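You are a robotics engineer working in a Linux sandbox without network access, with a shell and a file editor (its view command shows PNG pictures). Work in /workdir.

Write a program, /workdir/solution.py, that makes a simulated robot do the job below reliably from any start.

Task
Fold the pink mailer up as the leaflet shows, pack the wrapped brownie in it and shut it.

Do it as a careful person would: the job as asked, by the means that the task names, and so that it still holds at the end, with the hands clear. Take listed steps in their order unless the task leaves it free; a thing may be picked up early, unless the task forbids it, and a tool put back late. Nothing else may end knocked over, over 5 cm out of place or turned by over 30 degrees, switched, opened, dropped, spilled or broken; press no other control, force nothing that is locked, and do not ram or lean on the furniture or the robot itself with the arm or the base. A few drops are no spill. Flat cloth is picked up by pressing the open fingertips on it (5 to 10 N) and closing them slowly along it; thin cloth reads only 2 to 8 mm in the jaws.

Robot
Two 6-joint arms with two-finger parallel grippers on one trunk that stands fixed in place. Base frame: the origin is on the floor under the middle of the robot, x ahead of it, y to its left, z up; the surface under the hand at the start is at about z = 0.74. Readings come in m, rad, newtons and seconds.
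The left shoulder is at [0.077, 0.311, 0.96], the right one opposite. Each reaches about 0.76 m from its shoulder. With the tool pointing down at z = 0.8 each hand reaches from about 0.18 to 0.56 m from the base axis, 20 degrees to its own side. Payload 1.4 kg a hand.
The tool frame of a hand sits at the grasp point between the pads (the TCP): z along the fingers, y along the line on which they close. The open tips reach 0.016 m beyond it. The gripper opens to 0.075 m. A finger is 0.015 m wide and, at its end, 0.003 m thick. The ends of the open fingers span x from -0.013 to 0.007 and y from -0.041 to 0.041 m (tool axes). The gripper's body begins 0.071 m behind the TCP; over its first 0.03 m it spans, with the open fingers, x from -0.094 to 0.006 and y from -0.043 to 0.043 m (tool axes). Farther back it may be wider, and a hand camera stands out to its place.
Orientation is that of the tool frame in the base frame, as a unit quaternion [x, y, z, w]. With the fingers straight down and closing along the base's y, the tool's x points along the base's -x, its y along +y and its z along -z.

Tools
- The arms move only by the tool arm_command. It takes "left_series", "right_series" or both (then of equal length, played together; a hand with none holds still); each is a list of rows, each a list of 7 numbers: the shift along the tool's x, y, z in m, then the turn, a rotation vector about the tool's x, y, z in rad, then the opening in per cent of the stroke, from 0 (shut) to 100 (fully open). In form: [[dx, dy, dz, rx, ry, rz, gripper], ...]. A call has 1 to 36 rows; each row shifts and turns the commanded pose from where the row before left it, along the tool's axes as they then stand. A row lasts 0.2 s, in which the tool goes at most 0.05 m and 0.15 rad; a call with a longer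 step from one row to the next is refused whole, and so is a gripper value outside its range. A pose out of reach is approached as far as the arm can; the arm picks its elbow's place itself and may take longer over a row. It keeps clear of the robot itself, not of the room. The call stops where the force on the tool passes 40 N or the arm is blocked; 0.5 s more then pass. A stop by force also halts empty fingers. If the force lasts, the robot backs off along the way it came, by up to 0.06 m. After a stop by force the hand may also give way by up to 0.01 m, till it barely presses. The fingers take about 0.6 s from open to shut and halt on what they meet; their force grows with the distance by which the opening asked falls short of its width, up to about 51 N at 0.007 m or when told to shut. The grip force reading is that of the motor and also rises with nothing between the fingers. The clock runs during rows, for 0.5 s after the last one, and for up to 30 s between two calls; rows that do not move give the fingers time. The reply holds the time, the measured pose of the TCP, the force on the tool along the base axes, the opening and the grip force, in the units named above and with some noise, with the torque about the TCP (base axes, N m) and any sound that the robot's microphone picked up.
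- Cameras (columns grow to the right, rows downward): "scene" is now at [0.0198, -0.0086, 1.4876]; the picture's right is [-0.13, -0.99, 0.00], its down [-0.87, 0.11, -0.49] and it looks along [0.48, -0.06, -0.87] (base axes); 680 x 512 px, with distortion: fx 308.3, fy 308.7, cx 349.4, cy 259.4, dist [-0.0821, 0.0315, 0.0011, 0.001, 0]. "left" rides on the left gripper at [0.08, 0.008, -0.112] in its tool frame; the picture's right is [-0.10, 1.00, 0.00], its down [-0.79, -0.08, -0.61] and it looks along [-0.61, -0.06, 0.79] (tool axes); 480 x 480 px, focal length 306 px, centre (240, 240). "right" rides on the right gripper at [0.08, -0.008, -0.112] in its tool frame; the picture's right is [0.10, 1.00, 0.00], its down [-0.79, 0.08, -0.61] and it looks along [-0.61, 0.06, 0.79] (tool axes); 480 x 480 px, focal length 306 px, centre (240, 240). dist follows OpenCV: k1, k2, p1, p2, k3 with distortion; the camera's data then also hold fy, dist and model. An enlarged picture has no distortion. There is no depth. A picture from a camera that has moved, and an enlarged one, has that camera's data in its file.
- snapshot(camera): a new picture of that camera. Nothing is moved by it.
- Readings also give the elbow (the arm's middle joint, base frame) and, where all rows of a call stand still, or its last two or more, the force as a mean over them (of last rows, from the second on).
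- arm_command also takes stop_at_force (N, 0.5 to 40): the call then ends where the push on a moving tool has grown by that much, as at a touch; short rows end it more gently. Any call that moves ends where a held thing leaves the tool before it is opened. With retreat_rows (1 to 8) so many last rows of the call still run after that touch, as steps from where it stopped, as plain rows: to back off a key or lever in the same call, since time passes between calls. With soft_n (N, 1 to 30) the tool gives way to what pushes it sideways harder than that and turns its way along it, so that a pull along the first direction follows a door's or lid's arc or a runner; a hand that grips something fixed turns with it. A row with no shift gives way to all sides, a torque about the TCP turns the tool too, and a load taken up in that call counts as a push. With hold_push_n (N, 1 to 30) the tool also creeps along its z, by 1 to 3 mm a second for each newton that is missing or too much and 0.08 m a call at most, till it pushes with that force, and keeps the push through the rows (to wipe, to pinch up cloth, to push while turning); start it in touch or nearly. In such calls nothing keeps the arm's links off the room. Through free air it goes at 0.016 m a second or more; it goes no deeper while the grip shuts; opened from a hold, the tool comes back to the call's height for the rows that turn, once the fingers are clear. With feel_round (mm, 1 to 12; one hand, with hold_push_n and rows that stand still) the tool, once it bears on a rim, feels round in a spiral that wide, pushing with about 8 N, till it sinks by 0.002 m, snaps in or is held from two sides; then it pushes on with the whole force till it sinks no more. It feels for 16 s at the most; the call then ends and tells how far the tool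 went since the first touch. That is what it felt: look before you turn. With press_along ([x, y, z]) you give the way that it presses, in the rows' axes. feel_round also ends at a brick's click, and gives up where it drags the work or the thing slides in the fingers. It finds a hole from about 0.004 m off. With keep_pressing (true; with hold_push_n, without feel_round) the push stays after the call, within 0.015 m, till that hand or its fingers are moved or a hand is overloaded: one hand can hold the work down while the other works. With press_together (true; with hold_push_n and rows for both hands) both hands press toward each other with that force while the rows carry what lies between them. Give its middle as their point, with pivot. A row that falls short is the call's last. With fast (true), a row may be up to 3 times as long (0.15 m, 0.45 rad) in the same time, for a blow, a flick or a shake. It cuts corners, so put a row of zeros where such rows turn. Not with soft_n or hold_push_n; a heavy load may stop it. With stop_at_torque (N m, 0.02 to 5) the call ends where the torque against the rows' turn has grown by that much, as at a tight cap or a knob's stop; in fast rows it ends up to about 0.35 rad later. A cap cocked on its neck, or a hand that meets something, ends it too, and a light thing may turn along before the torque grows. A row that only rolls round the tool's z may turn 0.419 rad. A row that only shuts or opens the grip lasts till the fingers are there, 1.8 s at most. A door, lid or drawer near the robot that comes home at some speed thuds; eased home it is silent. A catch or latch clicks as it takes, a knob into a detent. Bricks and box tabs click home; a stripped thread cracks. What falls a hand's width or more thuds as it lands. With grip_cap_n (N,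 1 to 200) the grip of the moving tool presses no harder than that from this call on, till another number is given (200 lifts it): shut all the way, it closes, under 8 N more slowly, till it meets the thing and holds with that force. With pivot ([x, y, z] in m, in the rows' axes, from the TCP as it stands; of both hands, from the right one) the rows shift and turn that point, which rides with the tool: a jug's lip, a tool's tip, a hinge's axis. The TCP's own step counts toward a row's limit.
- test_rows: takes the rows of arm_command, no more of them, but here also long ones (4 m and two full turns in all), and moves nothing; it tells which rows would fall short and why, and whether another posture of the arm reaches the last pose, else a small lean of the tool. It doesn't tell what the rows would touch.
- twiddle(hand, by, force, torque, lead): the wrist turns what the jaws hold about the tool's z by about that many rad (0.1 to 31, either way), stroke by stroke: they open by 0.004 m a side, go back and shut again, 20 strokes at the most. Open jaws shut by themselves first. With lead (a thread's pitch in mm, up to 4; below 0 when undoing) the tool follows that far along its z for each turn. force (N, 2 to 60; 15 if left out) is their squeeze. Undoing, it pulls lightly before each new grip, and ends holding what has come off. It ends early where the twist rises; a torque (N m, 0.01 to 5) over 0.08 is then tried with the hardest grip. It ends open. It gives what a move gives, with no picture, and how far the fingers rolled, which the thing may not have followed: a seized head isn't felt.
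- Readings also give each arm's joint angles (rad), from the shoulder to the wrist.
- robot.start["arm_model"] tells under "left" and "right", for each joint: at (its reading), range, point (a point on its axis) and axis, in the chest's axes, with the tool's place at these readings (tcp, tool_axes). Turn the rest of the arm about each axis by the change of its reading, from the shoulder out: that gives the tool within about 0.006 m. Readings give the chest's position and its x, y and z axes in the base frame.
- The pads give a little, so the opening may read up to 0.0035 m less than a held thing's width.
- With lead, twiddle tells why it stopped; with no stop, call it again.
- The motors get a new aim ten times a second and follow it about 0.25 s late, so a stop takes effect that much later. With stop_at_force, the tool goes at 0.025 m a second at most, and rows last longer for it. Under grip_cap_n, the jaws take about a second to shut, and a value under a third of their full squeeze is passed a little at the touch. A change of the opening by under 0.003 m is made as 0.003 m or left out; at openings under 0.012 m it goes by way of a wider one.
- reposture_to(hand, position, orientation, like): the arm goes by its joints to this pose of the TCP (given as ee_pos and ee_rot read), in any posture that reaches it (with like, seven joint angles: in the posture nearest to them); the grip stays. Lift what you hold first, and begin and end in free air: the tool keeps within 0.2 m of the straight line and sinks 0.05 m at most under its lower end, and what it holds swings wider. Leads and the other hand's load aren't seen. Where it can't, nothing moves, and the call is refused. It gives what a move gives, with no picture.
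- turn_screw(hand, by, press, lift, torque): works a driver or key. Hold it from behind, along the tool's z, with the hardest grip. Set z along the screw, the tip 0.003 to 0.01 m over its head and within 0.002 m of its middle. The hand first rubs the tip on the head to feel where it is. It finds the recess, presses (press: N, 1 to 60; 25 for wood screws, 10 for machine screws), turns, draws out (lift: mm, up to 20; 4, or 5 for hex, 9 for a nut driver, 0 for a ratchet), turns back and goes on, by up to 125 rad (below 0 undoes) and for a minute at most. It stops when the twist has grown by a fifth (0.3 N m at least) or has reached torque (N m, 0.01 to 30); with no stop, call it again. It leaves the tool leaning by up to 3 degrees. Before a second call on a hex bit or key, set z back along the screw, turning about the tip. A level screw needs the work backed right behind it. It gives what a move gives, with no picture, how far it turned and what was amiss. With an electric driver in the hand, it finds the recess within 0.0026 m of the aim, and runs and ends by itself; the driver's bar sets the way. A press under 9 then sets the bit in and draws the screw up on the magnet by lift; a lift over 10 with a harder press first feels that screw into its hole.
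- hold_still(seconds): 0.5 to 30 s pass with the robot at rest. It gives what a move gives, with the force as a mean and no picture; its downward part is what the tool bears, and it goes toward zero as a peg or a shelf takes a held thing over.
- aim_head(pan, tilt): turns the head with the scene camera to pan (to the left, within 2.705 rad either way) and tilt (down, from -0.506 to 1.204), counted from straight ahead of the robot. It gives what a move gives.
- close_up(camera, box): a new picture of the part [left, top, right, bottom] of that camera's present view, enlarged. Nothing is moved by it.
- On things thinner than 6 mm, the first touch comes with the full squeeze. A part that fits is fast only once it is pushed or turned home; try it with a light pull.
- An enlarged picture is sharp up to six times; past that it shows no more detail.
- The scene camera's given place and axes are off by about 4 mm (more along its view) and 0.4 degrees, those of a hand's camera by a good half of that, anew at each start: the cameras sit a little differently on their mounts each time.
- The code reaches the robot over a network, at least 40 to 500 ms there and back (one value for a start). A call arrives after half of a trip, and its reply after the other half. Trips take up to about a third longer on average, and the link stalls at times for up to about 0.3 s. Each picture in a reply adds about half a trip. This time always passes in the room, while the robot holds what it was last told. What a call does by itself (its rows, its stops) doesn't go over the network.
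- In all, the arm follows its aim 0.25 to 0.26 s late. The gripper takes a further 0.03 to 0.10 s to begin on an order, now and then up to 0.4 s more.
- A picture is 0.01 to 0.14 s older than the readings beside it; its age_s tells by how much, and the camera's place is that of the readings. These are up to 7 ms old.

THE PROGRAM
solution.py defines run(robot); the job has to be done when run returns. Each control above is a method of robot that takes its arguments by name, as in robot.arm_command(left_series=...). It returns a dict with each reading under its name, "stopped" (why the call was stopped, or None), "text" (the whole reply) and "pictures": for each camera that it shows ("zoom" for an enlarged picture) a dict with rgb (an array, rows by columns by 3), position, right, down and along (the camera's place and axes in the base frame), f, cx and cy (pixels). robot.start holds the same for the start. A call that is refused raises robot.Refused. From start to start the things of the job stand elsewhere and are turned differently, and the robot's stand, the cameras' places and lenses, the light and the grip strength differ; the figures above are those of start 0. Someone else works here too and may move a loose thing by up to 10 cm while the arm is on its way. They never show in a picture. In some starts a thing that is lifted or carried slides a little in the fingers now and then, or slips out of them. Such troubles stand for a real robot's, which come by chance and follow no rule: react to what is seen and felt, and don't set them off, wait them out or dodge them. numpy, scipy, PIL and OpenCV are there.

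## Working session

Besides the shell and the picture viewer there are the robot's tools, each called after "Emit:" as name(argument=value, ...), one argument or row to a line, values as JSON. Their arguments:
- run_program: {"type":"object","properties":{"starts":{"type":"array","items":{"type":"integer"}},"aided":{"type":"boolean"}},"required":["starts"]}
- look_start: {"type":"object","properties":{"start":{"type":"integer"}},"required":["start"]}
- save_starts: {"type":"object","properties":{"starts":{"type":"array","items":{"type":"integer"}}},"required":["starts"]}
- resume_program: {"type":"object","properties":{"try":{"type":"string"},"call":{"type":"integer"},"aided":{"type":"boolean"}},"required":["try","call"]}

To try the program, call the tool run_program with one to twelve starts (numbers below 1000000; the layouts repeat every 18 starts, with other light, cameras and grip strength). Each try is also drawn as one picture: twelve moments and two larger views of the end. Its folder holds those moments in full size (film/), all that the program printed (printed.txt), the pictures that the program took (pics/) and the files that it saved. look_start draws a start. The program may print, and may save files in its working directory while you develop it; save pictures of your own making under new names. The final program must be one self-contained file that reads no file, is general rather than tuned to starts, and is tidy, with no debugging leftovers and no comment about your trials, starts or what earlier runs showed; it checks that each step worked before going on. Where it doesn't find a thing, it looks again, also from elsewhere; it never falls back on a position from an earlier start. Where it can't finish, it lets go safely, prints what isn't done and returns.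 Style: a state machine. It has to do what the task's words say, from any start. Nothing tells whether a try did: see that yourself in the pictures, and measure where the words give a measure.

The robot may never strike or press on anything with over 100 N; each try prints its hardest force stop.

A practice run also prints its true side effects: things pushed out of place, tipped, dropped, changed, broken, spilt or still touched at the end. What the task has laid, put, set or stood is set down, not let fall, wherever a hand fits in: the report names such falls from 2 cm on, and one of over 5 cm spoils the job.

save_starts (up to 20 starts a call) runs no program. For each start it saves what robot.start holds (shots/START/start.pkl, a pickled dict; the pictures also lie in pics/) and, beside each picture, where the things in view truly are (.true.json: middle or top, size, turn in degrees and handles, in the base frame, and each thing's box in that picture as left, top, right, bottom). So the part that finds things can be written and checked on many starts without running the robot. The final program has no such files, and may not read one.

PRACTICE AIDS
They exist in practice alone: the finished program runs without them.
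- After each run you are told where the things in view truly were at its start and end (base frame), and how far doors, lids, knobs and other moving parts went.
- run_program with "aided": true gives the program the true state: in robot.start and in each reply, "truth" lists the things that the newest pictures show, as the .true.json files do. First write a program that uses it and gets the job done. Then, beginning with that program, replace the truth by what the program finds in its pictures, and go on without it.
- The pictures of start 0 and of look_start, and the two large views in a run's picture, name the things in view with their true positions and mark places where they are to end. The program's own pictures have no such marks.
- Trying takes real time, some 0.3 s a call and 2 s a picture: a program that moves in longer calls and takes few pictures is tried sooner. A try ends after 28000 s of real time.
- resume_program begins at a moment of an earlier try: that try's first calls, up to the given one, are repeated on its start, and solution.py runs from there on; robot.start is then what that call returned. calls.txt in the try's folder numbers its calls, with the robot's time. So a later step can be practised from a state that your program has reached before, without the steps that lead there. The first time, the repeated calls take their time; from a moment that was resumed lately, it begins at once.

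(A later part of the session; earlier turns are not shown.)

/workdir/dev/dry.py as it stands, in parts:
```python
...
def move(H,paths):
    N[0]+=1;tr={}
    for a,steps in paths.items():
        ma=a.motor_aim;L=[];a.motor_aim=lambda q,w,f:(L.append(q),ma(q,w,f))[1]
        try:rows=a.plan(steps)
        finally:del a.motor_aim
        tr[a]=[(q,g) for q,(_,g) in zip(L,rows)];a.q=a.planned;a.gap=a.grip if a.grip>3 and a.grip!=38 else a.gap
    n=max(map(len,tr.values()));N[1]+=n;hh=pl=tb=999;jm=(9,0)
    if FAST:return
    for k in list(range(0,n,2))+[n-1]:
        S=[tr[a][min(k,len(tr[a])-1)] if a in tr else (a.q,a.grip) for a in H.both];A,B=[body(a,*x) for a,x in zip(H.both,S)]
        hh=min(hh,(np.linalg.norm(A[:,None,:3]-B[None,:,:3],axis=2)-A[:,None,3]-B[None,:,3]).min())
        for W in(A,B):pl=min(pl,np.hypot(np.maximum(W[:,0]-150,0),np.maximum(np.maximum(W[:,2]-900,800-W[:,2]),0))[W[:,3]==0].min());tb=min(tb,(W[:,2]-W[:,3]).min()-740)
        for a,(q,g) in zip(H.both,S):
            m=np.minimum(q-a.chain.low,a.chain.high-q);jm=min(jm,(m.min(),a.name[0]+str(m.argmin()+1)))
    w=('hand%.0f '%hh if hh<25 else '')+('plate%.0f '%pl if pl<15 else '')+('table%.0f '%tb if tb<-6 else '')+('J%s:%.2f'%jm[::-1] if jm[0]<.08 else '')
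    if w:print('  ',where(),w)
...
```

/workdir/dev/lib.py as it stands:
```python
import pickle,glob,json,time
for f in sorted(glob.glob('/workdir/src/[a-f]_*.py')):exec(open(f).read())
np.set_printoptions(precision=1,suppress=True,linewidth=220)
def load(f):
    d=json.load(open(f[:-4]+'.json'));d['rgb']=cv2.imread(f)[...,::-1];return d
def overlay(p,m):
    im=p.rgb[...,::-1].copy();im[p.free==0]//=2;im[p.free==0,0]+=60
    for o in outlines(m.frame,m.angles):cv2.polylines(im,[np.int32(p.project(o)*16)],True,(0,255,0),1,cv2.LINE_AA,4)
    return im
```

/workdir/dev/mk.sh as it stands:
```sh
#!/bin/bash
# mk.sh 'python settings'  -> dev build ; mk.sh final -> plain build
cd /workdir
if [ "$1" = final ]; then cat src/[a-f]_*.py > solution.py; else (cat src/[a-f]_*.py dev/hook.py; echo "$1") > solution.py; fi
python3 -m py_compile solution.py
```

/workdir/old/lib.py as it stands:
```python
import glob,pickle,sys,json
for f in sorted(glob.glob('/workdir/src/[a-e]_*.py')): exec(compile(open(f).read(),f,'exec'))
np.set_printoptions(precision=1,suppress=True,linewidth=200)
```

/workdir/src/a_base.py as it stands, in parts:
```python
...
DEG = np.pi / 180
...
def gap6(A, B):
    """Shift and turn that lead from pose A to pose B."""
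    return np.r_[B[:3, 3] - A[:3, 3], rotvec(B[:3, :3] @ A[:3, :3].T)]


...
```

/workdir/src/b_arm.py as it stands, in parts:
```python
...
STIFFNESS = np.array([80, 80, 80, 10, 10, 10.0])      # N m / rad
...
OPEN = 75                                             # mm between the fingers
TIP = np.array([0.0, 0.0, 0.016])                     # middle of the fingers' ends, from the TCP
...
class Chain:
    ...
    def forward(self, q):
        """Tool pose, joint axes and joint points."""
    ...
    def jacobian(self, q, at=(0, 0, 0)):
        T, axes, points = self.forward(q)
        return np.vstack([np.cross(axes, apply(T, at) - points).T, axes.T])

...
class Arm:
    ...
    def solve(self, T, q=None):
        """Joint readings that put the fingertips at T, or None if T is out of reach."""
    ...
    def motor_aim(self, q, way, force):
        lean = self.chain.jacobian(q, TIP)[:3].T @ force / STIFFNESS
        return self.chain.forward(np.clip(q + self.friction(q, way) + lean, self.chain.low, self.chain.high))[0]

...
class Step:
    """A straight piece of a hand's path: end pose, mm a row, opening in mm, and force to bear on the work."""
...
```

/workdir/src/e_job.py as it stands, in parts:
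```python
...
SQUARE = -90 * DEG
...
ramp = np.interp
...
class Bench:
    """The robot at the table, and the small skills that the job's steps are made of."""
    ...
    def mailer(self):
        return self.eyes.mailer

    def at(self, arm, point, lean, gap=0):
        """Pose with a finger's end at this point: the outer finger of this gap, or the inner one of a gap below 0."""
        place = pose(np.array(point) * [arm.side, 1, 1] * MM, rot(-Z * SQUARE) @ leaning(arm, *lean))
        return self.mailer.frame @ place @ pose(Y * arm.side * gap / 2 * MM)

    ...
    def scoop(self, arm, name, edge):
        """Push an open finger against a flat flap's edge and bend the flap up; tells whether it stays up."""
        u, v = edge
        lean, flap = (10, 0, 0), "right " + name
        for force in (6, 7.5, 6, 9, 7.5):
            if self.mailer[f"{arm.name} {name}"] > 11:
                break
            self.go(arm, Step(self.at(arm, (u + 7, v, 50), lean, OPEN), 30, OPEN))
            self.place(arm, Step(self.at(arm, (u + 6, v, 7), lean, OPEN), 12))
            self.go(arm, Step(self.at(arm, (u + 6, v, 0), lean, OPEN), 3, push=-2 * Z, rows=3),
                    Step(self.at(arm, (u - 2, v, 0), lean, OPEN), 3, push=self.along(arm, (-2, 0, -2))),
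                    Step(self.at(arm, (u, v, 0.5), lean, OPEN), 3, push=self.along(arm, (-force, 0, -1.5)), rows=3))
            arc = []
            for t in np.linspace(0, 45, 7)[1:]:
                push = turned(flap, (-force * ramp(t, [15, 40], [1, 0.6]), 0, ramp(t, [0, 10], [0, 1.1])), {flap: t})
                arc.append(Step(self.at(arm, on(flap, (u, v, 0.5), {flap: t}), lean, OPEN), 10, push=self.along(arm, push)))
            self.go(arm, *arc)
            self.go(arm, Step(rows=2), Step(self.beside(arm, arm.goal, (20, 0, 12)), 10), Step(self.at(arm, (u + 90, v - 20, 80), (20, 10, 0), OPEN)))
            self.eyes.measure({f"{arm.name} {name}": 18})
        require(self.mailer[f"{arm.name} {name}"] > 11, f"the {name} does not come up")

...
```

```bash
cd /workdir && python3 - <<'EOF'
import re
p='src/e_job.py';s=open(p).read()
s=s.replace('''lean, flap = (10, 0, 0), "right " + name''','''lean, flap = (10, ramp(v, [0, 180], [0, 14]), 0), "right " + name''')
s=s.replace('''Step(self.at(arm, (u + 90, v - 20, 80), (20, 10, 0), OPEN)))''','''Step(self.at(arm, (u + 90, min(v, 140), 80), (20, 15, 0), OPEN)))''')
open(p,'w').write(s)
EOF
export OMP_NUM_THREADS=1 OPENBLAS_NUM_THREADS=1; time python3 dev/dry.py 5 -v
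```

```text
start 5 [0.341, 0.004, 0.741] -85.0 [0.446, -0.252, 0.754] -179.0
   clear_brownie [1, 8] [341.   4. -85.] [ 446. -252. -179.]
   clear_brownie [9, 90] [341.   4. -85.] [ 520. -210.  -90.]
   square_up [14, 137] [340.   0. -90.] [ 520. -210.  -90.]
   lift_wing [23, 222] [340.   0. -90.] [ 520. -210.  -90.]
   raise_back [40, 426] [340.   0. -90.] [ 520. -210.  -90.]
   bend_front [60, 591] [390.   0. -90.] [ 520. -210.  -90.]
   raise_front:1370 hand4 
   raise_front:1371 hand4 
   raise_front:1372 hand14 
   raise_front:1374 hand18 
   raise_front:1376/leave:914 hand18 
   raise_front [67, 654] [390.   0. -90.] [ 520. -210.  -90.]
   fold_left_ears [85, 831] [390.   0. -90.] [ 520. -210.  -90.]
   fold_right_side:1411/fold_ear:1061 hand16 
   fold_right_side:1411/fold_ear:1062 hand16 
   fold_right_side:1412/roll_side:1094 hand-6 
   fold_right_side:1412/roll_side:1095 hand4 
   fold_right_side:1413/lock_side:1102 hand16 
   fold_right_side [109, 1092] [390.   0. -90.] [ 520. -210.  -90.]
   fold_left_side:1433/roll_side:1094 hand-12 
   fold_left_side:1433/roll_side:1095 hand-1 
   fold_left_side:1434/lock_side:1102 hand12 
   fold_left_side:1434/lock_side:1105 hand22 
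   fold_left_side:1434/lock_side:1106 hand22 
   fold_left_side:1436/let_go:918 hand22 
   fold_left_side:1436/let_go:920 hand22 
   fold_left_side [129, 1278] [390.   0. -90.] [ 520. -210.  -90.]
   pack [138, 1399] [390.   0. -90.] [390.   0. -90.]
   fold_wings [152, 1516] [390.   0. -90.] [390.   0. -90.]
   shut_lid [173, 1683] [390.   0. -90.] [390.   0. -90.]
The brownie is packed and the mailer is shut.
   check_shut [174, 1701] [390.   0. -90.] [390.   0. -90.]
real	3m4.636s
user	2m12.443s
sys	0m47.148s
```

```bash
cd /workdir && cat old/e_front.py | cut -c1-250; sed -n 140,260p old/exp_base.py | cut -c1-250
```

```text
def run(robot):
    s,tag=restore(robot,Exp)
    L,R=s.left,s.right;H=s.hands;a=L;s.sync()
    s.lift(L,(0,0,15));s.press(L,(15,-18),(45,0,90),22,up=15);a=R;s.sync();o=(65,0,0)
    H.move({a:[Step(s.at(a,(155,-95,30),o,75),.02)]});H.place({a:[Step(s.at(a,(146,-95,4),o,75),.01)]})
    H.move({a:[Step(s.at(a,(92,-106,3),o,75),.006,push=s.vec(a,(-1,0,0)))]});s.sayf('under',a)
    H.move({a:[Step(s.at(a,(72,-106,3),o,75),.004,push=s.vec(a,(-4,0,0)))]});s.sayf('under',a)
    def st(t,F=1):
        an={'front':t};p=on('front',(70,-106,-2),an);p[2]=max(p[2],3)
        return Step(s.at(a,p,(I(t,[0,15,60],[65,68,62]),0,I(t,[15,60],[0,-20])),75),.008,push=s.vec(a,way('front',(0,0,6.5*F*min(1,t/10)),an)))
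    for T in (np.linspace(0,30,7),np.linspace(30,62,6)):
        H.move({a:[st(t) for t in T[1:]]});s.sayf('sweep',a,box=True)
    s.shot('front')
    if s.A('front')<40:return
    H.move({a:[st(t,max(0,t-30)/32) for t in np.linspace(62,20,5)[1:]]});H.move({a:[Step(shifted(a.goal,s.vec(a,(80,0,20))*MM),.02)]});s.say('out',box=True);s.sync()
    o=(38,0,90)
    def pr(t):
        p=on('front',(40,-114.5,0),{'front':t});p[2]=max(p[2]-26,7);g=np.clip(-p[1]-45,0,75) if t<90 else 7;p[1]-=2*(t==90)
        return Step(s.at(a,p,o,-g),.008,g/.75,push=s.vec(a,(0,I(t,[15,30,70,90],[0,4,3,0]),0)))
    k=pr(15);k.pose=shifted(k.pose,s.vec(a,(0,-7,0))*MM)
    H.move({a:[Step(shifted(k.pose,s.vec(a,(60,0,70))*MM),.025,100)]});H.glide({a:[k]})
    H.move({a:[pr(t) for t in np.linspace(15,60,7)]});s.sayf('raise',a,1,box=True)
    H.move({a:[pr(t) for t in (70,80,90)]+[Step(rows=2)]});s.say('raise',a,box=True)
    H.move({a:[Step(grip=0,rows=3),Step(push=-6*Z,rows=2)]});s.say('pinch',R,box=True);s.lift(L,(60,0,80));s.say('free',R,box=True);s.shot('pinch');s.sync();save(s,'pinchR')
    o=(25,15,60)
    H.move({a:[Step(s.at(a,(83,0,85),o),grip=0,rows=4)]});H.place({a:[Step(s.at(a,(83,0,68),o),.01)]})
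    H.move({a:[Step(s.at(a,(83,0,62),o),.003),Step(push=-9*Z,rows=4)]});s.say('press',a);s.lift(a,(10,0,40))
def pinch_side(s,a):
    H=s.hands;k=s.at(a,(85,5,22),(0,38,0))
    H.move({a:[Step(k@pose([0,0,-.08]),.025,40)]});H.glide({a:[Step(k,.015)]});H.move({a:[Step(grip=0,rows=4),Step(push=-5*Z,rows=2)]},grip_cap_n=200)
def let_go(s,a,g=35):
    s.hands.move({a:[Step(a.tip,rows=2),Step(grip=g,rows=4),Step(a.tip@pose([0,0,-.09]))]})
BOXED={'front':89,'back':90,**{s+' '+n:v for s in('left','right') for n,v in(('front ear',90),('back ear',90),('outer',90),('top',81),('inner',99))}}
def pack(s):
    H=s.hands;a=s.right;b=s.robot.truth['brownie'];B=s.off@pose([*b['centre'][:2],TABLE_Z],rot(Z*(b['yaw']%180)*DEG)@DOWN)
    o=(28,0,90);k=shifted(B@pose([.008,0,0],rot(-Y*28*DEG)),.010*Z);e=s.at(a,(8,-3,13),o);print((inv(k)@s.at(a,(0,0,0),o))[:3,:3])
    H.move({a:[Step(s.at(a,(230,-10,110),o),.025,100),Step(k@pose([0,0,-.06]),.025)]});H.glide({a:[Step(k,.015)]});H.move({a:[Step(grip=50,rows=8)]},grip_cap_n=4);print('gap',a.gap)
    H.move({a:[Step(shifted(k,.02*Z-.02*Y),.012),Step(s.at(a,(215,-10,40),o),.02),Step(s.at(a,(170,-10,88),o),.02),Step(shifted(e,s.vec(a,(0,-5,75))*MM),.02)]});H.glide({a:[Step(shifted(e,.004*Z),.01)]})
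    H.move({a:[Step(e,.003,rows=2),Step(grip=79,rows=5),Step(shifted(e,s.vec(a,(0,-4,70))*MM),.015),Step(s.at(a,(150,-30,110),(20,10,90)),.025)]});print(s.robot.truth['brownie'])
WO=(60,0,90)
def pinch_lid(s,a):
    H=s.hands
    H.move({a:[Step(s.at(a,(170,0,140),(45,0,90)),.025,50),Step(s.at(a,(150,56.5,135),WO),.025)]});H.glide({a:[Step(s.at(a,(50,56.5,115),WO),.015)]});H.move({a:[Step(grip=0,rows=5)]},grip_cap_n=200)
def wing(s,a):
    H=s.hands
    def st(t,F=2.1):
        an={'back':90,'right wing':t};p=on('right wing',(77+I(t,[0,90,150],[39,39,33]),170,0),an);p[1]+=I(t,[0,70,110],[4,2.5,0]);g=max(I(t,[110,140],[70,58.5])-p[1],4)
        return Step(s.at(a,p,(I(t,[60,150],[60,77]),0,90),-g),.008,g/.75,push=s.vec(a,F*min(1,max(t,0)/12)*way('right wing',(0,0,1),an)*[I(t,[140,165],[1,0]),I(t,[110,135],[1,0]),1]))
    k=st(-12);H.move({a:[Step(s.at(a,(150,60,135),WO),.02,10),Step(s.at(a,(145,72,130),WO),.02)]});H.glide({a:[k]})
    for T in(np.linspace(0,90,10),np.linspace(100,165,8)):H.move({a:[st(t) for t in T]})
    H.move({a:[Step(grip=0,rows=6)]},grip_cap_n=20);s.say('squeezed',a,box=True);s.shot('wing')
def unwing(s,a):
    H=s.hands
    H.move({a:[Step(s.at(a,(46,60,114),(75,0,90),66),.008,88),Step(s.at(a,(100,62,122),(68,0,90),66),.012),Step(s.at(a,(150,50,140),WO,66),.02)]},grip_cap_n=200);s.say('unwing',box=True)
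def vee(s,a,phi,tau,fwd,u=-15,S=35,c=3,Fn=3.5,Ft=0,g=None,out=42):
    """near finger on the tuck, far finger c off the lid"""
    an={'back':90,'lid':phi,'tuck':tau};o=(out,fwd,90)
    p=on('tuck',(u,223.8+S,-I(tau,[0,60,90,110],[7,4.5,4,3])),an);n=way('lid',(0,0,-1),an)
    y=-(rot(Z*np.pi/2)@lean(*o,1))[:,1]
    if g is None:g=(n@(on('lid',(0,200,0),an)-p)+c)/(n@y)
    return Step(s.at(a,p,o,-g),.008,g/.75,push=s.vec(a,way('tuck',(0,Ft,Fn),an)))
def on_lid(s,a,phi,fwd,g,u=-15,S=30,F=2,out=42):
    an={'back':90,'lid':phi}
    return Step(s.at(a,on('lid',(u,223.8-S,-3.5),an),(out,fwd,90),g),.006,g/.75,push=s.vec(a,way('lid',(0,0,F),an)))
def backstop(s,a,u=10):
    H=s.hands;o=(55,-2,0)
    H.move({a:[Step(s.at(a,(150,85,100),(55,0,45)),.02,0),Step(s.at(a,(110,90,40),o),.02),Step(s.at(a,(u,76,12),o),.02)]})
    H.place({a:[Step(s.at(a,(u,64.5,6),o),.006)]});H.move({a:[Step(s.at(a,(u,64.5,2),o),.003,push=-10*Z,rows=3)]})
def stiff(a,n):
    J=a.chain.jacobian(a.q,TIP)[:3].T@n;return 1/(J*J/STIFFNESS).sum()
def sweep(s,a,step,groups,F,Fmax,lag=2.5,tag='sweep',more=lambda v,F:{}):
    """step(v,F) bears on the card with F; F follows what the card needs"""
    H=s.hands
    for G in groups:
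        H.move({a:[step(v,F) for v in G],**more(G[-1],F)})
        for k in range(4):
            n=unit(step(G[-1],F+1).push-step(G[-1],F).push);m=(a.goal[:3,3]-a.tip[:3,3])@n
            s.say('%s %.0f F%.1f m%.1f'%(tag,G[-1],F,m*1000),a)
            F=float(np.clip(F+.7*stiff(a,n)*m,.5,Fmax))
            if m<lag*MM or F>=Fmax and k:break
            H.move({a:[step(G[-1],F)]*2})
    return F
def press_strip(s,a,u=83,v=0):
    H=s.hands;o=(0,35,0)
    H.move({a:[Step(s.at(a,(u,v-20,85),o),grip=0,rows=4)]});H.place({a:[Step(s.at(a,(u,v,70),o),.01)]})
    H.move({a:[Step(s.at(a,(u,v,64),o),.003),Step(push=-9*Z,rows=4)]});s.say('press',a);s.lift(a,(20,-20,30))
def pack(s):
    H=s.hands;a=s.right;b=s.robot.truth['brownie'];B=s.off@pose([*b['centre'][:2],TABLE_Z],rot(Z*(b['yaw']%180)*DEG)@DOWN)
    o=(12,18,90);k=shifted(B@pose([.004,0,0],rot(-Y*12*DEG)),.011*Z);e=s.at(a,(4,14,22),o)
    H.move({a:[Step(s.at(a,(230,-10,110),o),.025,100),Step(k@pose([0,0,-.06]),.025)]});H.glide({a:[Step(k,.015)]});H.move({a:[Step(grip=50,rows=8)]},grip_cap_n=4);print('gap',a.gap)
    H.move({a:[Step(shifted(k,.02*Z-.02*Y),.012),Step(s.at(a,(215,-20,50),o),.02),Step(s.at(a,(170,-15,95),o),.02),Step(shifted(e,s.vec(a,(0,-22,70))*MM),.02)]});H.place({a:[Step(shifted(e,s.vec(a,(0,-1,4))*MM),.01)]});s.say('low',a,box=True);s.shot(
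    H.move({a:[Step(e,.003,rows=2),Step(grip=79,rows=5),Step(shifted(e,s.vec(a,(0,-22,70))*MM),.015),Step(s.at(a,(150,-30,110),(20,10,90)),.025)]});print(apply(inv(s.box)@s.off,s.robot.truth['brownie']['centre'])*1000)
def fold_tuck(s,a,b):
    H=s.hands
    k=vee(s,a,0,-15,2,Fn=0,g=30)
    H.move({a:[Step(s.at(a,(150,60,190),(50,3,90)),.025,40),Step(shifted(k.pose,s.vec(a,(120,0,-10))*MM),.02)]});H.glide({a:[k]})
    st=lambda t,F:vee(s,a,0,t,I(t,[0,112],[0,-6]),Fn=F*np.clip(t/12,0,1),g=None if t>85 else I(t,[0,85],[30,40]))
    return sweep(s,a,st,[(0,8,16,24),(32,40,48),(56,64,72),(80,88,96),(104,112)],4,10,tag='tuck',more=lambda t,F:{b:[Step(push=s.vec(b,(0,3*max(0,np.cos(t*DEG)),0)),rows=3)]})
def seat(s,a,cap,w=30):
    H=s.hands;o=(0,38,0);k=s.at(a,(85,5,w),o)
    H.move({a:[Step(k@pose([0,0,-.06]),.025,40)]});H.place({a:[Step(k,.015)]});H.move({a:[Step(grip=0,rows=6)]},grip_cap_n=cap);s.say('light',a)
    H.move({a:[Step(s.at(a,(85,5,w-10),o),.003,push=-1.5*cap*Z,rows=5),Step(push=-1.5*cap*Z,rows=2)]});s.say('drag',a)
    H.move({a:[Step(a.tip,rows=2),Step(grip=26,rows=4),Step(a.tip@pose([0,0,-.06]))]},grip_cap_n=200);s.say('open')
def close(s,a,b):
    H=s.hands
    H.move({b:[Step(s.at(b,(46,60,114),(75,0,90),66),.008,88),Step(s.at(b,(100,62,122),(68,0,90),66),.012),Step(s.at(b,(150,62,125),WO,66),.02)]},grip_cap_n=200);s.say('unwing',box=True);s.sync()
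    backstop(s,b);s.say('stop',b,box=True);s.shot('stop');s.sync();save(s,'stop')
    for P in(np.linspace(5,30,6),np.linspace(35,55,5),(60,65,70)):
        H.move({a:[vee(s,a,p,114,I(p,[0,70],[-6,35]),Ft=1.3,c=I(p,[40,70],[3,0])) for p in P]});s.say('swing',a,box=True)
    s.shot('in')
    if s.A('lid')<55:return
    H.move({a:[on_lid(s,a,72,20,48),on_lid(s,a,75,5,60)]});s.say('over',a,box=True);s.shot('over')
    H.move({a:[on_lid(s,a,90,5,60,F=4),on_lid(s,a,90,5,60,F=10),Step(push=-10*Z,rows=3)]});s.say('shut',a,box=True);s.shot('shut')
    s.lift(a,(30,0,70));s.say('free',box=True);s.lift(b,(80,30,40));s.say('free',box=True);s.shot('end')
def swing(s,a):
    H=s.hands
    F=sweep(s,a,lambda p,F:vee(s,a,p,114,I(p,[0,70],[-6,35]),Fn=4.5,Ft=F,c=I(p,[40,70],[3,0])),[(5,10,15),(20,25,30),(35,40,45),(50,55),(60,65),(68,71)],3,8,tag='swing')
    s.shot('in')
    if s.A('lid')<62:return
    H.move({a:[on_lid(s,a,73,20,48,F=F),on_lid(s,a,76,5,60,F=F)]});s.say('over',a,box=True);s.shot('over')
    H.move({a:[on_lid(s,a,90,5,60,F=6),on_lid(s,a,90,5,60,F=12),Step(push=-12*Z,rows=3)]});s.say('shut',a,box=True);s.shot('shut')
    s.lift(a,(30,0,70));s.say('free',box=True);s.lift(s.left,(80,30,40));s.say('free',box=True);s.shot('end')
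```

```bash
cd /workdir && python3 - <<'EOF'
p='dev/dry.py';s=open(p).read()
s=s.replace('''hh=min(hh,(np.linalg.norm(A[:,None,:3]-B[None,:,:3],axis=2)-A[:,None,3]-B[None,:,3]).min())''','''hh=min(hh,cKDTree(A[:-12,:3]).query(B[:-12,:3],distance_upper_bound=40)[0].min(),*[(np.linalg.norm(P[-12:,None,:3]-Q[None,:,:3],axis=2)-P[-12:,None,3]-Q[None,:,3]).min() for P,Q in((A,B),(B,A))])''')
open(p,'w').write(s)
EOF
export OMP_NUM_THREADS=1 OPENBLAS_NUM_THREADS=1; dev/mk.sh 'MAXSET=1'; (python3 dev/dry.py 0 1 2 3 4 6 7 8 9 -f > /tmp/d1.txt 2>&1 &  python3 dev/dry.py 10 11 12 13 14 15 16 17 -f > /tmp/d2.txt 2>&1; wait); cat /tmp/d1.txt /tmp/d2.txt | grep -v "is packed"
```

```text
start 0 [0.442, 0.072, 0.741] -61.0 [0.462, -0.224, 0.754] -48.0
   clear_brownie [1, 7] [442.  72. -61.] [ 462. -224.  -48.]
   clear_brownie [9, 79] [442.  72. -61.] [ 500. -250.  -90.]
   square_up [14, 150] [343.5   2.5 -89. ] [ 500. -250.  -90.]
start 1 [0.492, 0.169, 0.741] -133.0 [0.389, -0.106, 0.754] 154.0
   clear_brownie [1, 8] [ 492.  169. -133.] [ 389. -106.  154.]
   clear_brownie [9, 86] [ 492.  169. -133.] [ 520. -210.  -90.]
   square_up [18, 207] [340.   0. -90.] [ 520. -210.  -90.]
start 2 [0.346, -0.044, 0.741] -30.0 [0.451, -0.24, 0.754] 140.0
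   clear_brownie [1, 9] [346. -44. -30.] [ 451. -240.  140.]
   clear_brownie [9, 81] [346. -44. -30.] [ 550. -270.  -90.]
   square_up [22, 202] [340.   0. -90.] [ 550. -270.  -90.]
start 3 [0.302, 0.141, 0.741] -56.0 [0.418, -0.154, 0.754] -139.0
   clear_brownie [1, 5] [302. 141. -56.] [ 418. -154. -139.]
   clear_brownie [9, 80] [302. 141. -56.] [ 500. -210.  -90.]
   square_up [18, 179] [292.   0. -90.] [ 500. -210.  -90.]
start 4 [0.286, 0.053, 0.741] -108.0 [0.37, -0.178, 0.754] 26.0
   clear_brownie [1, 7] [ 286.   53. -108.] [ 370. -178.   26.]
   clear_brownie [9, 83] [ 286.   53. -108.] [ 550. -210.  -90.]
   square_up [14, 143] [340.   0. -90.] [ 550. -210.  -90.]
  TROUBLE the right hand cannot reach [ 0.6 -0.2  0.8] [('pack', 1463), ('take_brownie', 1122), ('go', 904), ('plan', 227)]
start 6 [0.421, 0.089, 0.741] -58.0 [0.394, -0.152, 0.754] 127.0
   clear_brownie [1, 8] [421.  89. -58.] [ 394. -152.  127.]
   clear_brownie [9, 90] [421.  89. -58.] [ 530. -220.  -90.]
   square_up [18, 189] [340.   0. -90.] [ 530. -220.  -90.]
start 7 [0.411, 0.009, 0.741] -97.0 [0.539, -0.218, 0.754] -10.0
   clear_brownie [1, 8] [411.   9. -97.] [ 539. -218.  -10.]
   square_up [6, 64] [340.   0. -90.] [ 539. -218.  -10.]
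start 8 [0.346, 0.251, 0.741] -116.0 [0.334, -0.067, 0.754] 96.0
   clear_brownie [1, 11] [ 346.  251. -116.] [334. -67.  96.]
   clear_brownie [9, 96] [ 346.  251. -116.] [ 540. -250.  -90.]
   square_up [18, 210] [340.   0. -90.] [ 540. -250.  -90.]
start 9 [0.4, 0.116, 0.741] -62.0 [0.362, -0.11, 0.754] -123.0
   clear_brownie [1, 8] [400. 116. -62.] [ 362. -110. -123.]
   clear_brownie [9, 86] [400. 116. -62.] [ 520. -200.  -90.]
   square_up [14, 156] [340.   0. -90.] [ 520. -200.  -90.]
start 10 [0.364, 0.242, 0.741] -61.0 [0.493, -0.058, 0.754] 177.0
   clear_brownie [1, 3] [364. 242. -61.] [493. -58. 177.]
   clear_brownie [9, 90] [364. 242. -61.] [ 520. -180.  -90.]
   square_up [18, 202] [337.   0. -90.] [ 520. -180.  -90.]
start 11 [0.365, 0.229, 0.741] -114.0 [0.378, -0.164, 0.754] 58.0
   clear_brownie [1, 11] [ 365.  229. -114.] [ 378. -164.   58.]
   clear_brownie [9, 86] [ 365.  229. -114.] [ 520. -210.  -90.]
   square_up [18, 198] [340.   0. -90.] [ 520. -210.  -90.]
start 12 [0.334, 0.189, 0.741] -89.0 [0.285, -0.19, 0.754] 100.0
   clear_brownie [1, 11] [334. 189. -89.] [ 285. -190.  100.]
   clear_brownie [9, 93] [334. 189. -89.] [ 520. -210.  -90.]
   square_up [18, 195] [316.   0. -90.] [ 520. -210.  -90.]
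start 13 [0.307, 0.13, 0.741] -82.0 [0.398, -0.175, 0.754] 126.0
   clear_brownie [1, 8] [307. 130. -82.] [ 398. -175.  126.]
   clear_brownie [9, 88] [307. 130. -82.] [ 540. -210.  -90.]
   square_up [14, 153] [289.   0. -90.] [ 540. -210.  -90.]
start 14 [0.389, 0.278, 0.741] -121.0 [0.266, -0.038, 0.754] 8.0
   clear_brownie [1, 11] [ 389.  278. -121.] [266. -38.   8.]
   clear_brownie [9, 99] [ 389.  278. -121.] [ 520. -210.  -90.]
   square_up [18, 221] [340.   0. -90.] [ 520. -210.  -90.]
start 15 [0.415, 0.213, 0.741] -74.0 [0.461, -0.103, 0.754] -77.0
   clear_brownie [1, 6] [415. 213. -74.] [ 461. -103.  -77.]
   clear_brownie [9, 82] [415. 213. -74.] [ 520. -210.  -90.]
   square_up [18, 192] [340.   0. -90.] [ 520. -210.  -90.]
start 16 [0.38, 0.103, 0.741] -54.0 [0.266, -0.247, 0.754] -98.0
   clear_brownie [1, 9] [380. 103. -54.] [ 266. -247.  -98.]
   clear_brownie [9, 93] [380. 103. -54.] [ 520. -210.  -90.]
   square_up [18, 189] [340.   0. -90.] [ 520. -210.  -90.]
start 17 [0.375, 0.113, 0.741] -86.0 [0.528, -0.116, 0.754] 172.0
   clear_brownie [1, 5] [375. 113. -86.] [ 528. -116.  172.]
   clear_brownie [9, 89] [375. 113. -86.] [ 520. -210.  -90.]
   square_up [14, 152] [340.   0. -90.] [ 520. -210.  -90.]
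```

Emit:
run_program(
  starts=[5],
  aided=true,
)

```text
start 5: the program ran to its end; ended at 262 s after 104 calls; force stops 0; side effects: mailer lid is still touched; picture: runs/054_start5/film.png
truly, at the start (base frame, m): pink mailer middle [0.341, 0.004, 0.741], turned -85.0 degrees; wrapped brownie middle [0.446, -0.252, 0.754], turned -179.0 degrees; pink mailer inside top [0.345, 0.005, 0.743], turned -85.0 degrees; pink mailer left outer wall middle [0.33, 0.121, 0.741], turned to -0.0 degrees (shut 90.0, open 0.0); pink mailer left wall top middle [0.327, 0.153, 0.741], turned to 0.0 degrees (shut 90.0, open 0.0); pink mailer left front ear middle [0.247, 0.106, 0.741], turned to -0.0 degrees (shut 90.0, open 0.0); pink mailer left inner wall middle [0.324, 0.185, 0.741], turned to 0.0 degrees (shut 90.0, open 0.0); pink mailer left back ear middle [0.415, 0.121, 0.741], turned to 0.0 degrees (shut 90.0, open 0.0); pink mailer front wall middle [0.256, -0.003, 0.741], turned to 0.0 degrees (shut 90.0, open 0.0); pink mailer back wall middle [0.426, 0.012, 0.741], turned to -0.0 degrees (shut 90.0, open 0.0); pink mailer left lid wing middle [0.501, 0.117, 0.741], turned to 0.0 degrees (shut 90.0, open 0.0); pink mailer lid middle [0.509, 0.02, 0.741], turned to -0.0 degrees (shut 90.0, open 0.0); pink mailer right outer wall middle [0.351, -0.113, 0.741], turned to -0.0 degrees (shut 90.0, open 0.0); pink mailer right front ear middle [0.267, -0.113, 0.741], turned to -0.0 degrees (shut 90.0, open 0.0); pink mailer right back ear middle [0.434, -0.098, 0.741], turned to 0.0 degrees (shut 90.0, open 0.0); pink mailer right wall top middle [0.354, -0.145, 0.741], turned to 0.0 degrees (shut 90.0, open 0.0)
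truly, at the end (base frame, m): pink mailer middle [0.335, 0.002, 0.742], turned -88.0 degrees; wrapped brownie middle [0.519, -0.205, 0.754], turned -90.0 degrees; pink mailer inside top [0.339, 0.002, 0.743], turned -88.0 degrees; pink mailer lid middle [0.505, 0.007, 0.741], turned to 0.0 degrees (shut 90.0, open 0.0); pink mailer right lid wing middle [0.508, -0.091, 0.742], turned to 0.1 degrees (shut 90.0, open 0.0); pink mailer back wall middle [0.421, 0.005, 0.741], turned to -0.0 degrees (shut 90.0, open 0.0); pink mailer tuck flap middle [0.585, 0.01, 0.742], turned to 0.1 degrees (shut 90.0, open 0.0); pink mailer right back ear middle [0.422, -0.105, 0.742], turned to 0.1 degrees (shut 90.0, open 0.0); pink mailer left lid wing middle [0.503, 0.105, 0.742], turned to 0.0 degrees (shut 90.0, open 0.0); pink mailer left back ear middle [0.416, 0.115, 0.742], turned to 0.1 degrees (shut 90.0, open 0.0); pink mailer right outer wall middle [0.339, -0.115, 0.742], turned to 0.0 degrees (shut 90.0, open 0.0); pink mailer right wall top middle [0.34, -0.148, 0.742], turned to 0.9 degrees (shut 90.0, open 0.0); pink mailer left outer wall middle [0.332, 0.12, 0.742], turned to -0.0 degrees (shut 90.0, open 0.0); pink mailer right inner wall middle [0.34, -0.179, 0.742], turned to -0.0 degrees (shut 90.0, open 0.0); pink mailer left wall top middle [0.331, 0.152, 0.742], turned to 0.5 degrees (shut 90.0, open 0.0); pink mailer front wall middle [0.25, 0.0, 0.742], turned to 0.1 degrees (shut 90.0, open 0.0)
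truly, parts that move: pink mailer left outer wall turns from 90 (shut) to 0 (open) degrees: -0 at the start, -0.1 to -0 on the way, -0 at the end; pink mailer left wall top turns from 90 (shut) to 0 (open) degrees: 0 at the start, 0 to 0.5 on the way, 0.5 at the end; pink mailer left front ear turns from 90 (shut) to 0 (open) degrees: -0 at the start, -0 to -0 on the way, 0 at the end; pink mailer left inner wall turns from 90 (shut) to 0 (open) degrees: 0 at the start, 0 to 0 on the way, -0 at the end; pink mailer left back ear turns from 90 (shut) to 0 (open) degrees: 0 at the start, 0 to 0.1 on the way, 0.1 at the end; pink mailer front wall turns from 90 (shut) to 0 (open) degrees: 0 at the start, 0 to 0.1 on the way, 0.1 at the end; pink mailer back wall turns from 90 (shut) to 0 (open) degrees: -0 at the start, -0 to -0 on the way, -0 at the end; pink mailer left lid wing turns from 90 (shut) to 0 (open) degrees: 0 at the start, 0 to 0 on the way, 0 at the end
lift_wing: the arms were stopped in row 8 (right hand): the arm was blocked (hand on something outside); the commanded pose is now the measured one
find_thin@0 clear_bro@10 clear_bro@24 square_up@45 lift_wing@101 recover@104 104
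```

```bash
cd /workdir; cut -c1-220 runs/054_start5/log.txt | awk 'NR<12 || !/calibrate/' | head -120
```

```text
== find_things call 0 t 0.0
1 find_things:1221/park:930/<lambda>:1597 L(-128,329,190) m(2,-1,-0) g75 R(-129,-328,190) m(1,2,0) g75 box(341,4,741,-85,0) brownie(446,-252,754,-179,0) 
4 SEE find_things:1225 [342.7   1.8 -85.1] err[ 1.7 -2.2 -0.1] met0.97 wr0.00 
6 BROWNIE True 0.86 [ 447.  -254.     1.5] ([0.446, -0.252, 0.754], -179.0, 0)
9 SEE find_things:1231/measure:792 [342.6   1.8 -85.1] err[ 1.6 -2.2 -0.1] met0.96 wr0.00 
== clear_brownie call 10 t 9.2
12 BROWNIE True 0.87 [ 446.  -253.     1.5] ([0.446, -0.252, 0.754], -179.0, 0)
13 ear_brownie:1258/calibrate:956/<lambda>:1597 R(67,-27,150) m(-1,-1,-0) g75 
15 ear_brownie:1258/calibrate:956/<lambda>:1597 R(61,14,89) m(-0,-1,-1) g75 
17 ear_brownie:1258/calibrate:956/<lambda>:1597 R(93,22,69) m(1,-1,-1) g75 
19 ear_brownie:1258/calibrate:956/<lambda>:1597 R(-10,0,88) m(0,-0,-2) g75 
CAL True [(5, array([ 2.1, -1.2, -0.6]), array([-0.9, -2.2,  2.3]), array([ -1.6,  12.8,   7.1, -13. ,  22.5,  51.7]))]
== clear_brownie call 24 t 48.1
26 BROWNIE True 0.87 [ 446.  -253.     1.5] ([0.446, -0.252, 0.754], -179.0, 0)
27 brownie:1260/take_brownie:1122/<lambda>:1597 R(262,77,109) m(-0,-1,-2) g75 
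28 brownie:1260/take_brownie:1123/<lambda>:1597 R(262,78,50) m(-0,1,-1) g75 
29 brownie:1260/take_brownie:1123/<lambda>:1597 R(262,76,50) m(-0,-1,-1) g75 
30 brownie:1260/take_brownie:1123/<lambda>:1597 R(262,79,51) m(-1,1,0) g75 
31 brownie:1260/take_brownie:1123/<lambda>:1597 R(262,80,51) m(-1,2,0) g75 
32 brownie:1260/take_brownie:1124/<lambda>:1597 R(261,78,10) m(-1,1,-1) g75 
33 brownie:1260/take_brownie:1125/<lambda>:1598 R(261,77,9) m(-1,0,-2) g52 brownie(446,-248,754,-178,0) 
34 _brownie:1261/set_brownie:1138/<lambda>:1597 R(228,157,20) m(-2,-1,-3) g52 brownie(520,-204,766,-91,1) 
35 _brownie:1261/set_brownie:1140/<lambda>:1597 R(229,155,11) m(-1,-4,-4) g52 brownie(516,-205,755,-90,1) 
36 _brownie:1261/set_brownie:1140/<lambda>:1597 R(229,157,13) m(-1,-1,-2) g52 brownie(520,-204,760,-90,0) 
37 _brownie:1261/set_brownie:1140/<lambda>:1597 R(229,159,14) m(-1,0,-1) g52 
38 _brownie:1261/set_brownie:1140/<lambda>:1597 R(229,159,13) m(-1,0,-2) g52 brownie(520,-204,758,-90,0) 
39 _brownie:1261/set_brownie:1141/<lambda>:1597 R(229,158,10) m(-1,-0,-1) g52 brownie(519,-204,754,-90,0) 
40 _brownie:1261/set_brownie:1142/<lambda>:1598 R(229,158,9) m(-1,-0,-2) g75 
41 _brownie:1261/set_brownie:1143/<lambda>:1597 R(229,161,80) m(-1,3,-1) g75 
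42 _brownie:1261/set_brownie:1144/<lambda>:1598 R(230,158,80) m(-0,-0,-1) g75 
43 clear_brownie:1262/park:930/<lambda>:1597 R(321,-96,191) m(-3,4,1) g75 
44 BROWNIE True 0.88 [ 518. -207.   90.] ([0.519, -0.205, 0.754], -90.0, 0)
45 SEE clear_brownie:1264/measure:792 [342.8   1.7 -85.1] err[ 1.8 -2.3 -0.1] met0.99 wr0.00 
== square_up call 45 t 89.5
46 _up:1270/drag_to:989/drag:1008/<lambda>:1597 L(-181,-7,50) m(-2,-6,-3) g0 R(179,-31,52) m(1,-3,-0) g0 
47 _up:1270/drag_to:989/drag:1009/<lambda>:1597 L(-129,-4,12) m(1,-4,-1) g0 R(129,-20,14) m(-1,0,1) g0 
48 _up:1270/drag_to:989/drag:1010/<lambda>:1597 L(-133,-1,-1) m(-3,-1,-4) g0 R(132,-22,1) m(2,-2,-2) g0 
49 _up:1270/drag_to:989/drag:1017/<lambda>:1597 L(-177,11,53) m(1,4,0) g0 R(178,-36,52) m(-1,6,0) g0 box(338,3,742,-86,0) 
50 SEE p:1270/drag_to:990/measure:792 [340.6   1.  -86.5] err[ 2.6 -2.  -0.5] met0.99 wr0.00 
51 _up:1270/drag_to:989/drag:1008/<lambda>:1597 L(-179,-13,53) m(0,-2,1) g0 R(179,-18,54) m(0,0,1) g0 
52 _up:1270/drag_to:989/drag:1009/<lambda>:1597 L(-129,-12,12) m(1,-2,-1) g0 R(129,-10,13) m(-1,-0,0) g0 
53 _up:1270/drag_to:989/drag:1010/<lambda>:1597 L(-132,-13,0) m(-2,-3,-3) g0 R(131,-12,1) m(1,-2,-2) g0 
54 _up:1270/drag_to:989/drag:1017/<lambda>:1597 L(-178,2,53) m(1,6,0) g0 R(179,-20,53) m(-1,7,1) g0 
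55 SEE p:1270/drag_to:990/measure:792 [339.6   0.9 -86.6] err[ 2.6 -2.1 -0.6] met0.99 wr0.00 
56 _up:1270/drag_to:989/drag:1008/<lambda>:1597 L(-179,-13,52) m(0,-2,-0) g0 R(179,-16,53) m(0,2,1) g0 
57 _up:1270/drag_to:989/drag:1009/<lambda>:1597 L(-130,-12,12) m(0,-2,-1) g0 R(130,-10,14) m(-0,-0,1) g0 
58 _up:1270/drag_to:989/drag:1010/<lambda>:1597 L(-132,-11,-0) m(-2,-1,-3) g0 R(132,-10,-0) m(2,-0,-3) g0 
59 _up:1270/drag_to:989/drag:1017/<lambda>:1597 L(-179,3,53) m(0,6,0) g0 R(178,-21,52) m(-1,5,-0) g0 box(335,2,742,-88,0) 
60 SEE p:1270/drag_to:990/measure:792 [337.2  -0.2 -88.6] err[ 2.2 -2.2 -0.6] met0.99 wr0.00 
61 square_up:1272/park:930/<lambda>:1597 L(-329,-57,189) m(3,2,-1) g0 R(327,-72,190) m(-1,3,0) g0 
62 SEE square_up:1273/measure:792 [337.3  -0.3 -88.6] err[ 2.3 -2.3 -0.6] met0.99 wr0.00 
CAL True [(9, array([ 0.8, -0.4, -4.2]), array([-13.2,  -1. ,  -1.5]), array([ -3.8,   3.3, -14.1, -48.3, -16. ,  24.4])), (9, array([ 1.8, -1.2, -0. ]), array([ 1.5, -1.4, -1.6]), array([ -1.4,  -2.5,  17.6, -10.9,  16.
== lift_wing call 101 t 251.8
102 lift_wing:1279/hold_down:934/<lambda>:1597 R(17,161,57) m(2,-4,-3) g0 
103 lift_wing:1279/hold_down:935/<lambda>:1597 R(15,165,11) m(-0,-0,0) g0 
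   >> 104 ['stops so far: 1', 'stopped in row 8 (right hand): the arm was blocked (hand on something outside); the commanded pose is now the measured one']
104 lift_wing:1279/hold_down:936/<lambda>:1597 R(15,166,5) m(0,1,2) g0 
!! SETBACK 104
```

```bash
cd /workdir && grep -h "blocked" runs/*/printed.txt | cut -c1-200 | sort | uniq -c | head; tail -3 runs/054_start5/calls.txt | cut -c1-900; python3 - <<'EOF'
exec(open('/workdir/dev/lib.py').read())
st=pickle.load(open('/workdir/shots/5/start.pkl','rb'))
class R: start=st
b=Bench(R);a=b.right
b.eyes.mailer.x=np.array([.34,0,SQUARE])
for p,o,F in(((15,165,3),(30,20,0),22),((50,170,3),(15,14,0),22),((50,170,3),(8,10,0),22),((45,-20,3),(35,25,90),22),((145,5,3),(50,5,0),22),((15,-18,3),(45,0,90),22),((20,35,3),(25,0,0),25)):
    q=a.solve(b.at(a,p,o));T=a.motor_aim(q,np.zeros(6),-F*Z);d=gap6(a.chain.forward(q)[0],T)
    print(p,o,d[:3]*1000,'%.0f'%np.linalg.norm(d[:3]*1000),'%.0f'%(np.linalg.norm(d[3:])/DEG),a.chain.jacobian(q,TIP)[:3].T@(-F*Z)/STIFFNESS*1000)
EOF
```

```text
      1    >> 259 ['stops so far: 1', 'stopped in row 10 (right hand): the arm was blocked; the commanded pose is now the measured one']
      1 <run_path>.Trouble: the arms were stopped in row 10 (right hand): the arm was blocked; the commanded pose is now the measured one
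      1 lift_wing: the arms were stopped in row 8 (right hand): the arm was blocked (hand on something outside); the commanded pose is now the measured one
102 256.4 s arm_command
103 258.6 s arm_command
104 261.5 s arm_command
(15, 165, 3) (30, 20, 0) [-94.6 -69.3 -96.3] 152 26 [  0.  138.3  81.1 212.4 142.7 -48.4]
(50, 170, 3) (15, 14, 0) [-71.  -49.3 -80.2] 118 18 [  0.  135.5  74.8  99.6  91.1 -25.1]
(50, 170, 3) (8, 10, 0) [-54.9 -38.5 -78.3] 103 14 [  0.  135.8  70.7  37.1  61.5 -13.5]
(45, -20, 3) (35, 25, 90) [-89.7 -87.9 -61.4] 140 27 [  0.   94.5  62.5 319.  -26.5  33.5]
(145, 5, 3) (50, 5, 0) [-19.4 -41.1 -58.3] 74 18 [  0.   74.5  27.8 -19.1 309.7 -74.2]
(15, -18, 3) (45, 0, 90) [-63.5 -74.9 -58. ] 114 23 [  0.   98.6  60.7 206.8 151.5   0. ]
(20, 35, 3) (25, 0, 0) [-38.8 -62.1 -68.3] 100 18 [  0.  122.4  64.2  40.3 216.5 -46.5]
```

```bash
cd /workdir && for r in 020 021 022 023 024; do echo == $r; sed -n '/^def run/,$p' runs/${r}_start5/solution.py | grep -n "press(" | cut -c1-200; done; grep -l "blocked" runs/*/printed.txt; grep -B6 -A3 "row 10 (right" runs/*/printed.txt | cut -c1-220 | head -30
```

```text
== 020
4:    s.press(R,(20,35),(25,0,0),25);save(s,'holdW')
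== 021
4:    s.lift(R,(0,0,40));s.press(R,(45,-30),(35,25,90),15,up=40)
16:    s.lift(R,(0,0,30));s.press(R,(140,5),(50,5,0),20,up=30);s.shot('h2')
== 022
4:    s.lift(R,(0,0,40));s.press(R,(45,-30),(35,25,90),22,up=40);s.say('hold',R,box=True)
17:    s.lift(R,(0,0,30));s.press(R,(135,5),(50,5,0),20,up=30);s.shot('h2')
== 023
4:    s.lift(R,(0,0,40));s.press(R,(45,-30),(35,25,90),22,up=40)
13:    s.lift(R,(0,0,30));s.press(R,(145,5),(50,5,0),22,up=30);s.sync()
19:    s.press(L,(55,-10),(45,0,90),22);a=R;o=(25,10,90)
== 024
4:    s.lift(R,(0,0,40));s.press(R,(45,-30),(35,25,90),22,up=40)
13:    s.lift(R,(0,0,30));s.press(R,(145,5),(50,5,0),22,up=30);s.sync()
19:    s.press(L,(55,-10),(45,0,90),22);a=R;o=(25,10,90)
runs/049_start5/printed.txt
runs/054_start5/printed.txt
runs/035_start5/printed.txt-restored /workdir/state/ears_173_438.7_240548506.pkl 0.0220
runs/035_start5/printed.txt-tilt 175 r [223.   -4.4  27.7] miss [-5.   0.6 23.7] F [ 0.5 -4.  10.2] g0.0 l [-44.4 -56.6  38.9] miss [-0.4  0.2  0.2] F [ 5.5 -3.9 -3.3] g2.4 box [0.389, 0.002, 0.754] -86.0 7 | front=87.4 
runs/035_start5/printed.txt-down 178 box [0.392, 0.004, 0.741] -86.0 0 | front=89.0 back=67.6 lid=0.7? RFE=92.8 RBE=86.5 RO=13.6 RT=7.5 RI=6.7 LFE=92.3 LBE=86.4 LW=14.5? LO=0.9 LT=0.5
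runs/035_start5/printed.txt-roll 179 [111.2  -7.7  53.3] miss [-1.2 -2.8  0.3] g52.4 box [0.392, 0.004, 0.741] -86.0 0 | front=89.2 back=67.6 lid=0.7? RFE=92.8 RBE=90.2 RO=90.2 RT=6.3 RI=5.6 LFE=92.3 LBE=86.4 LW=14.5? LO
runs/035_start5/printed.txt-roll 181 [92.4 -5.9 28.7] miss [ 1.6 -0.7  1.5] g56.8 box [0.392, 0.004, 0.741] -86.0 0 | front=89.2 back=67.8 lid=0.6 RFE=93.9 RBE=101.1 RO=90.6 RT=59.3 RI=20.7 LFE=92.3 LBE=86.4 LW=14.5? LO=
runs/035_start5/printed.txt:   >> 183 ['stopped in row 10 (right hand): the held thing left the tool; the commanded pose is now the measured one']
runs/035_start5/printed.txt-Traceback (most recent call last):
runs/035_start5/printed.txt-  File "<frozen runpy>", line 203, in _run_module_as_main
runs/035_start5/printed.txt-  File "<frozen runpy>", line 88, in _run_code
--
runs/035_start5/printed.txt-    ~~~~^^^^^^^
runs/035_start5/printed.txt-  File "solution.py", line 685, in side
runs/035_start5/printed.txt-    H.move({a:[side_step(s,a,*p) for p in P]});s.sayf('roll',a,box=True);s.shot('roll')
runs/035_start5/printed.txt-    ~~~~~~^^^^^^^^^^^^^^^^^^^^^^^^^^^^^^^^^^^^
runs/035_start5/printed.txt-  File "solution.py", line 284, in move
runs/035_start5/printed.txt-    raise Trouble("the arms were stopped: " + str(self.reply["stopped"]))
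runs/035_start5/printed.txt:<run_path>.Trouble: the arms were stopped: stopped in row 10 (right hand): the held thing left the tool; the commanded pose is now the measured one
--
runs/045_start5/printed.txt-roll 234 [89.8 -9.3 20.2] miss [-3.2 -4.3 -1.5] g36.7  RT=99.2 RI=47.5
runs/045_start5/printed.txt-roll 235 [90.8 -7.8 18. ] miss [-6.5 -2.8  1.7] g22.0  RFE=89.7 RT=88.1 RI=75.5
runs/045_start5/printed.txt-pinch 236 [89.6 -7.9 18.5] miss [-1.1 -2.9  2.1] g8.8  RT=72.2 RI=108.0
runs/045_start5/printed.txt-   >> 243 ['heard: click, click']
runs/045_start5/printed.txt-press 243 r [86.8 -2.5 61.2] miss [ 3.8 -2.5 -0.8] F [ 0.2 -1.5 14.2] g0.0  RT=80.5 RI=98.7
runs/045_start5/printed.txt-== ckpt sides call 244 t 616.7
runs/045_start5/printed.txt:   >> 248 ['stops so far: 1, the hardest at 40 N', 'stopped in row 10 (right hand): the force on the tool passed its limit at 40 N (the readings are from after the stop); the commanded pose is
runs/045_start5/printed.txt-Traceback (most recent call last):
runs/045_start5/printed.txt-  File "<frozen runpy>", line 203, in _run_module_as_main
runs/045_start5/printed.txt-  File "<frozen runpy>", line 88, in _run_code
--
runs/045_start5/printed.txt-                                                ~~~~~~~^^^^^^^^^^^^^^^^^^^^
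```

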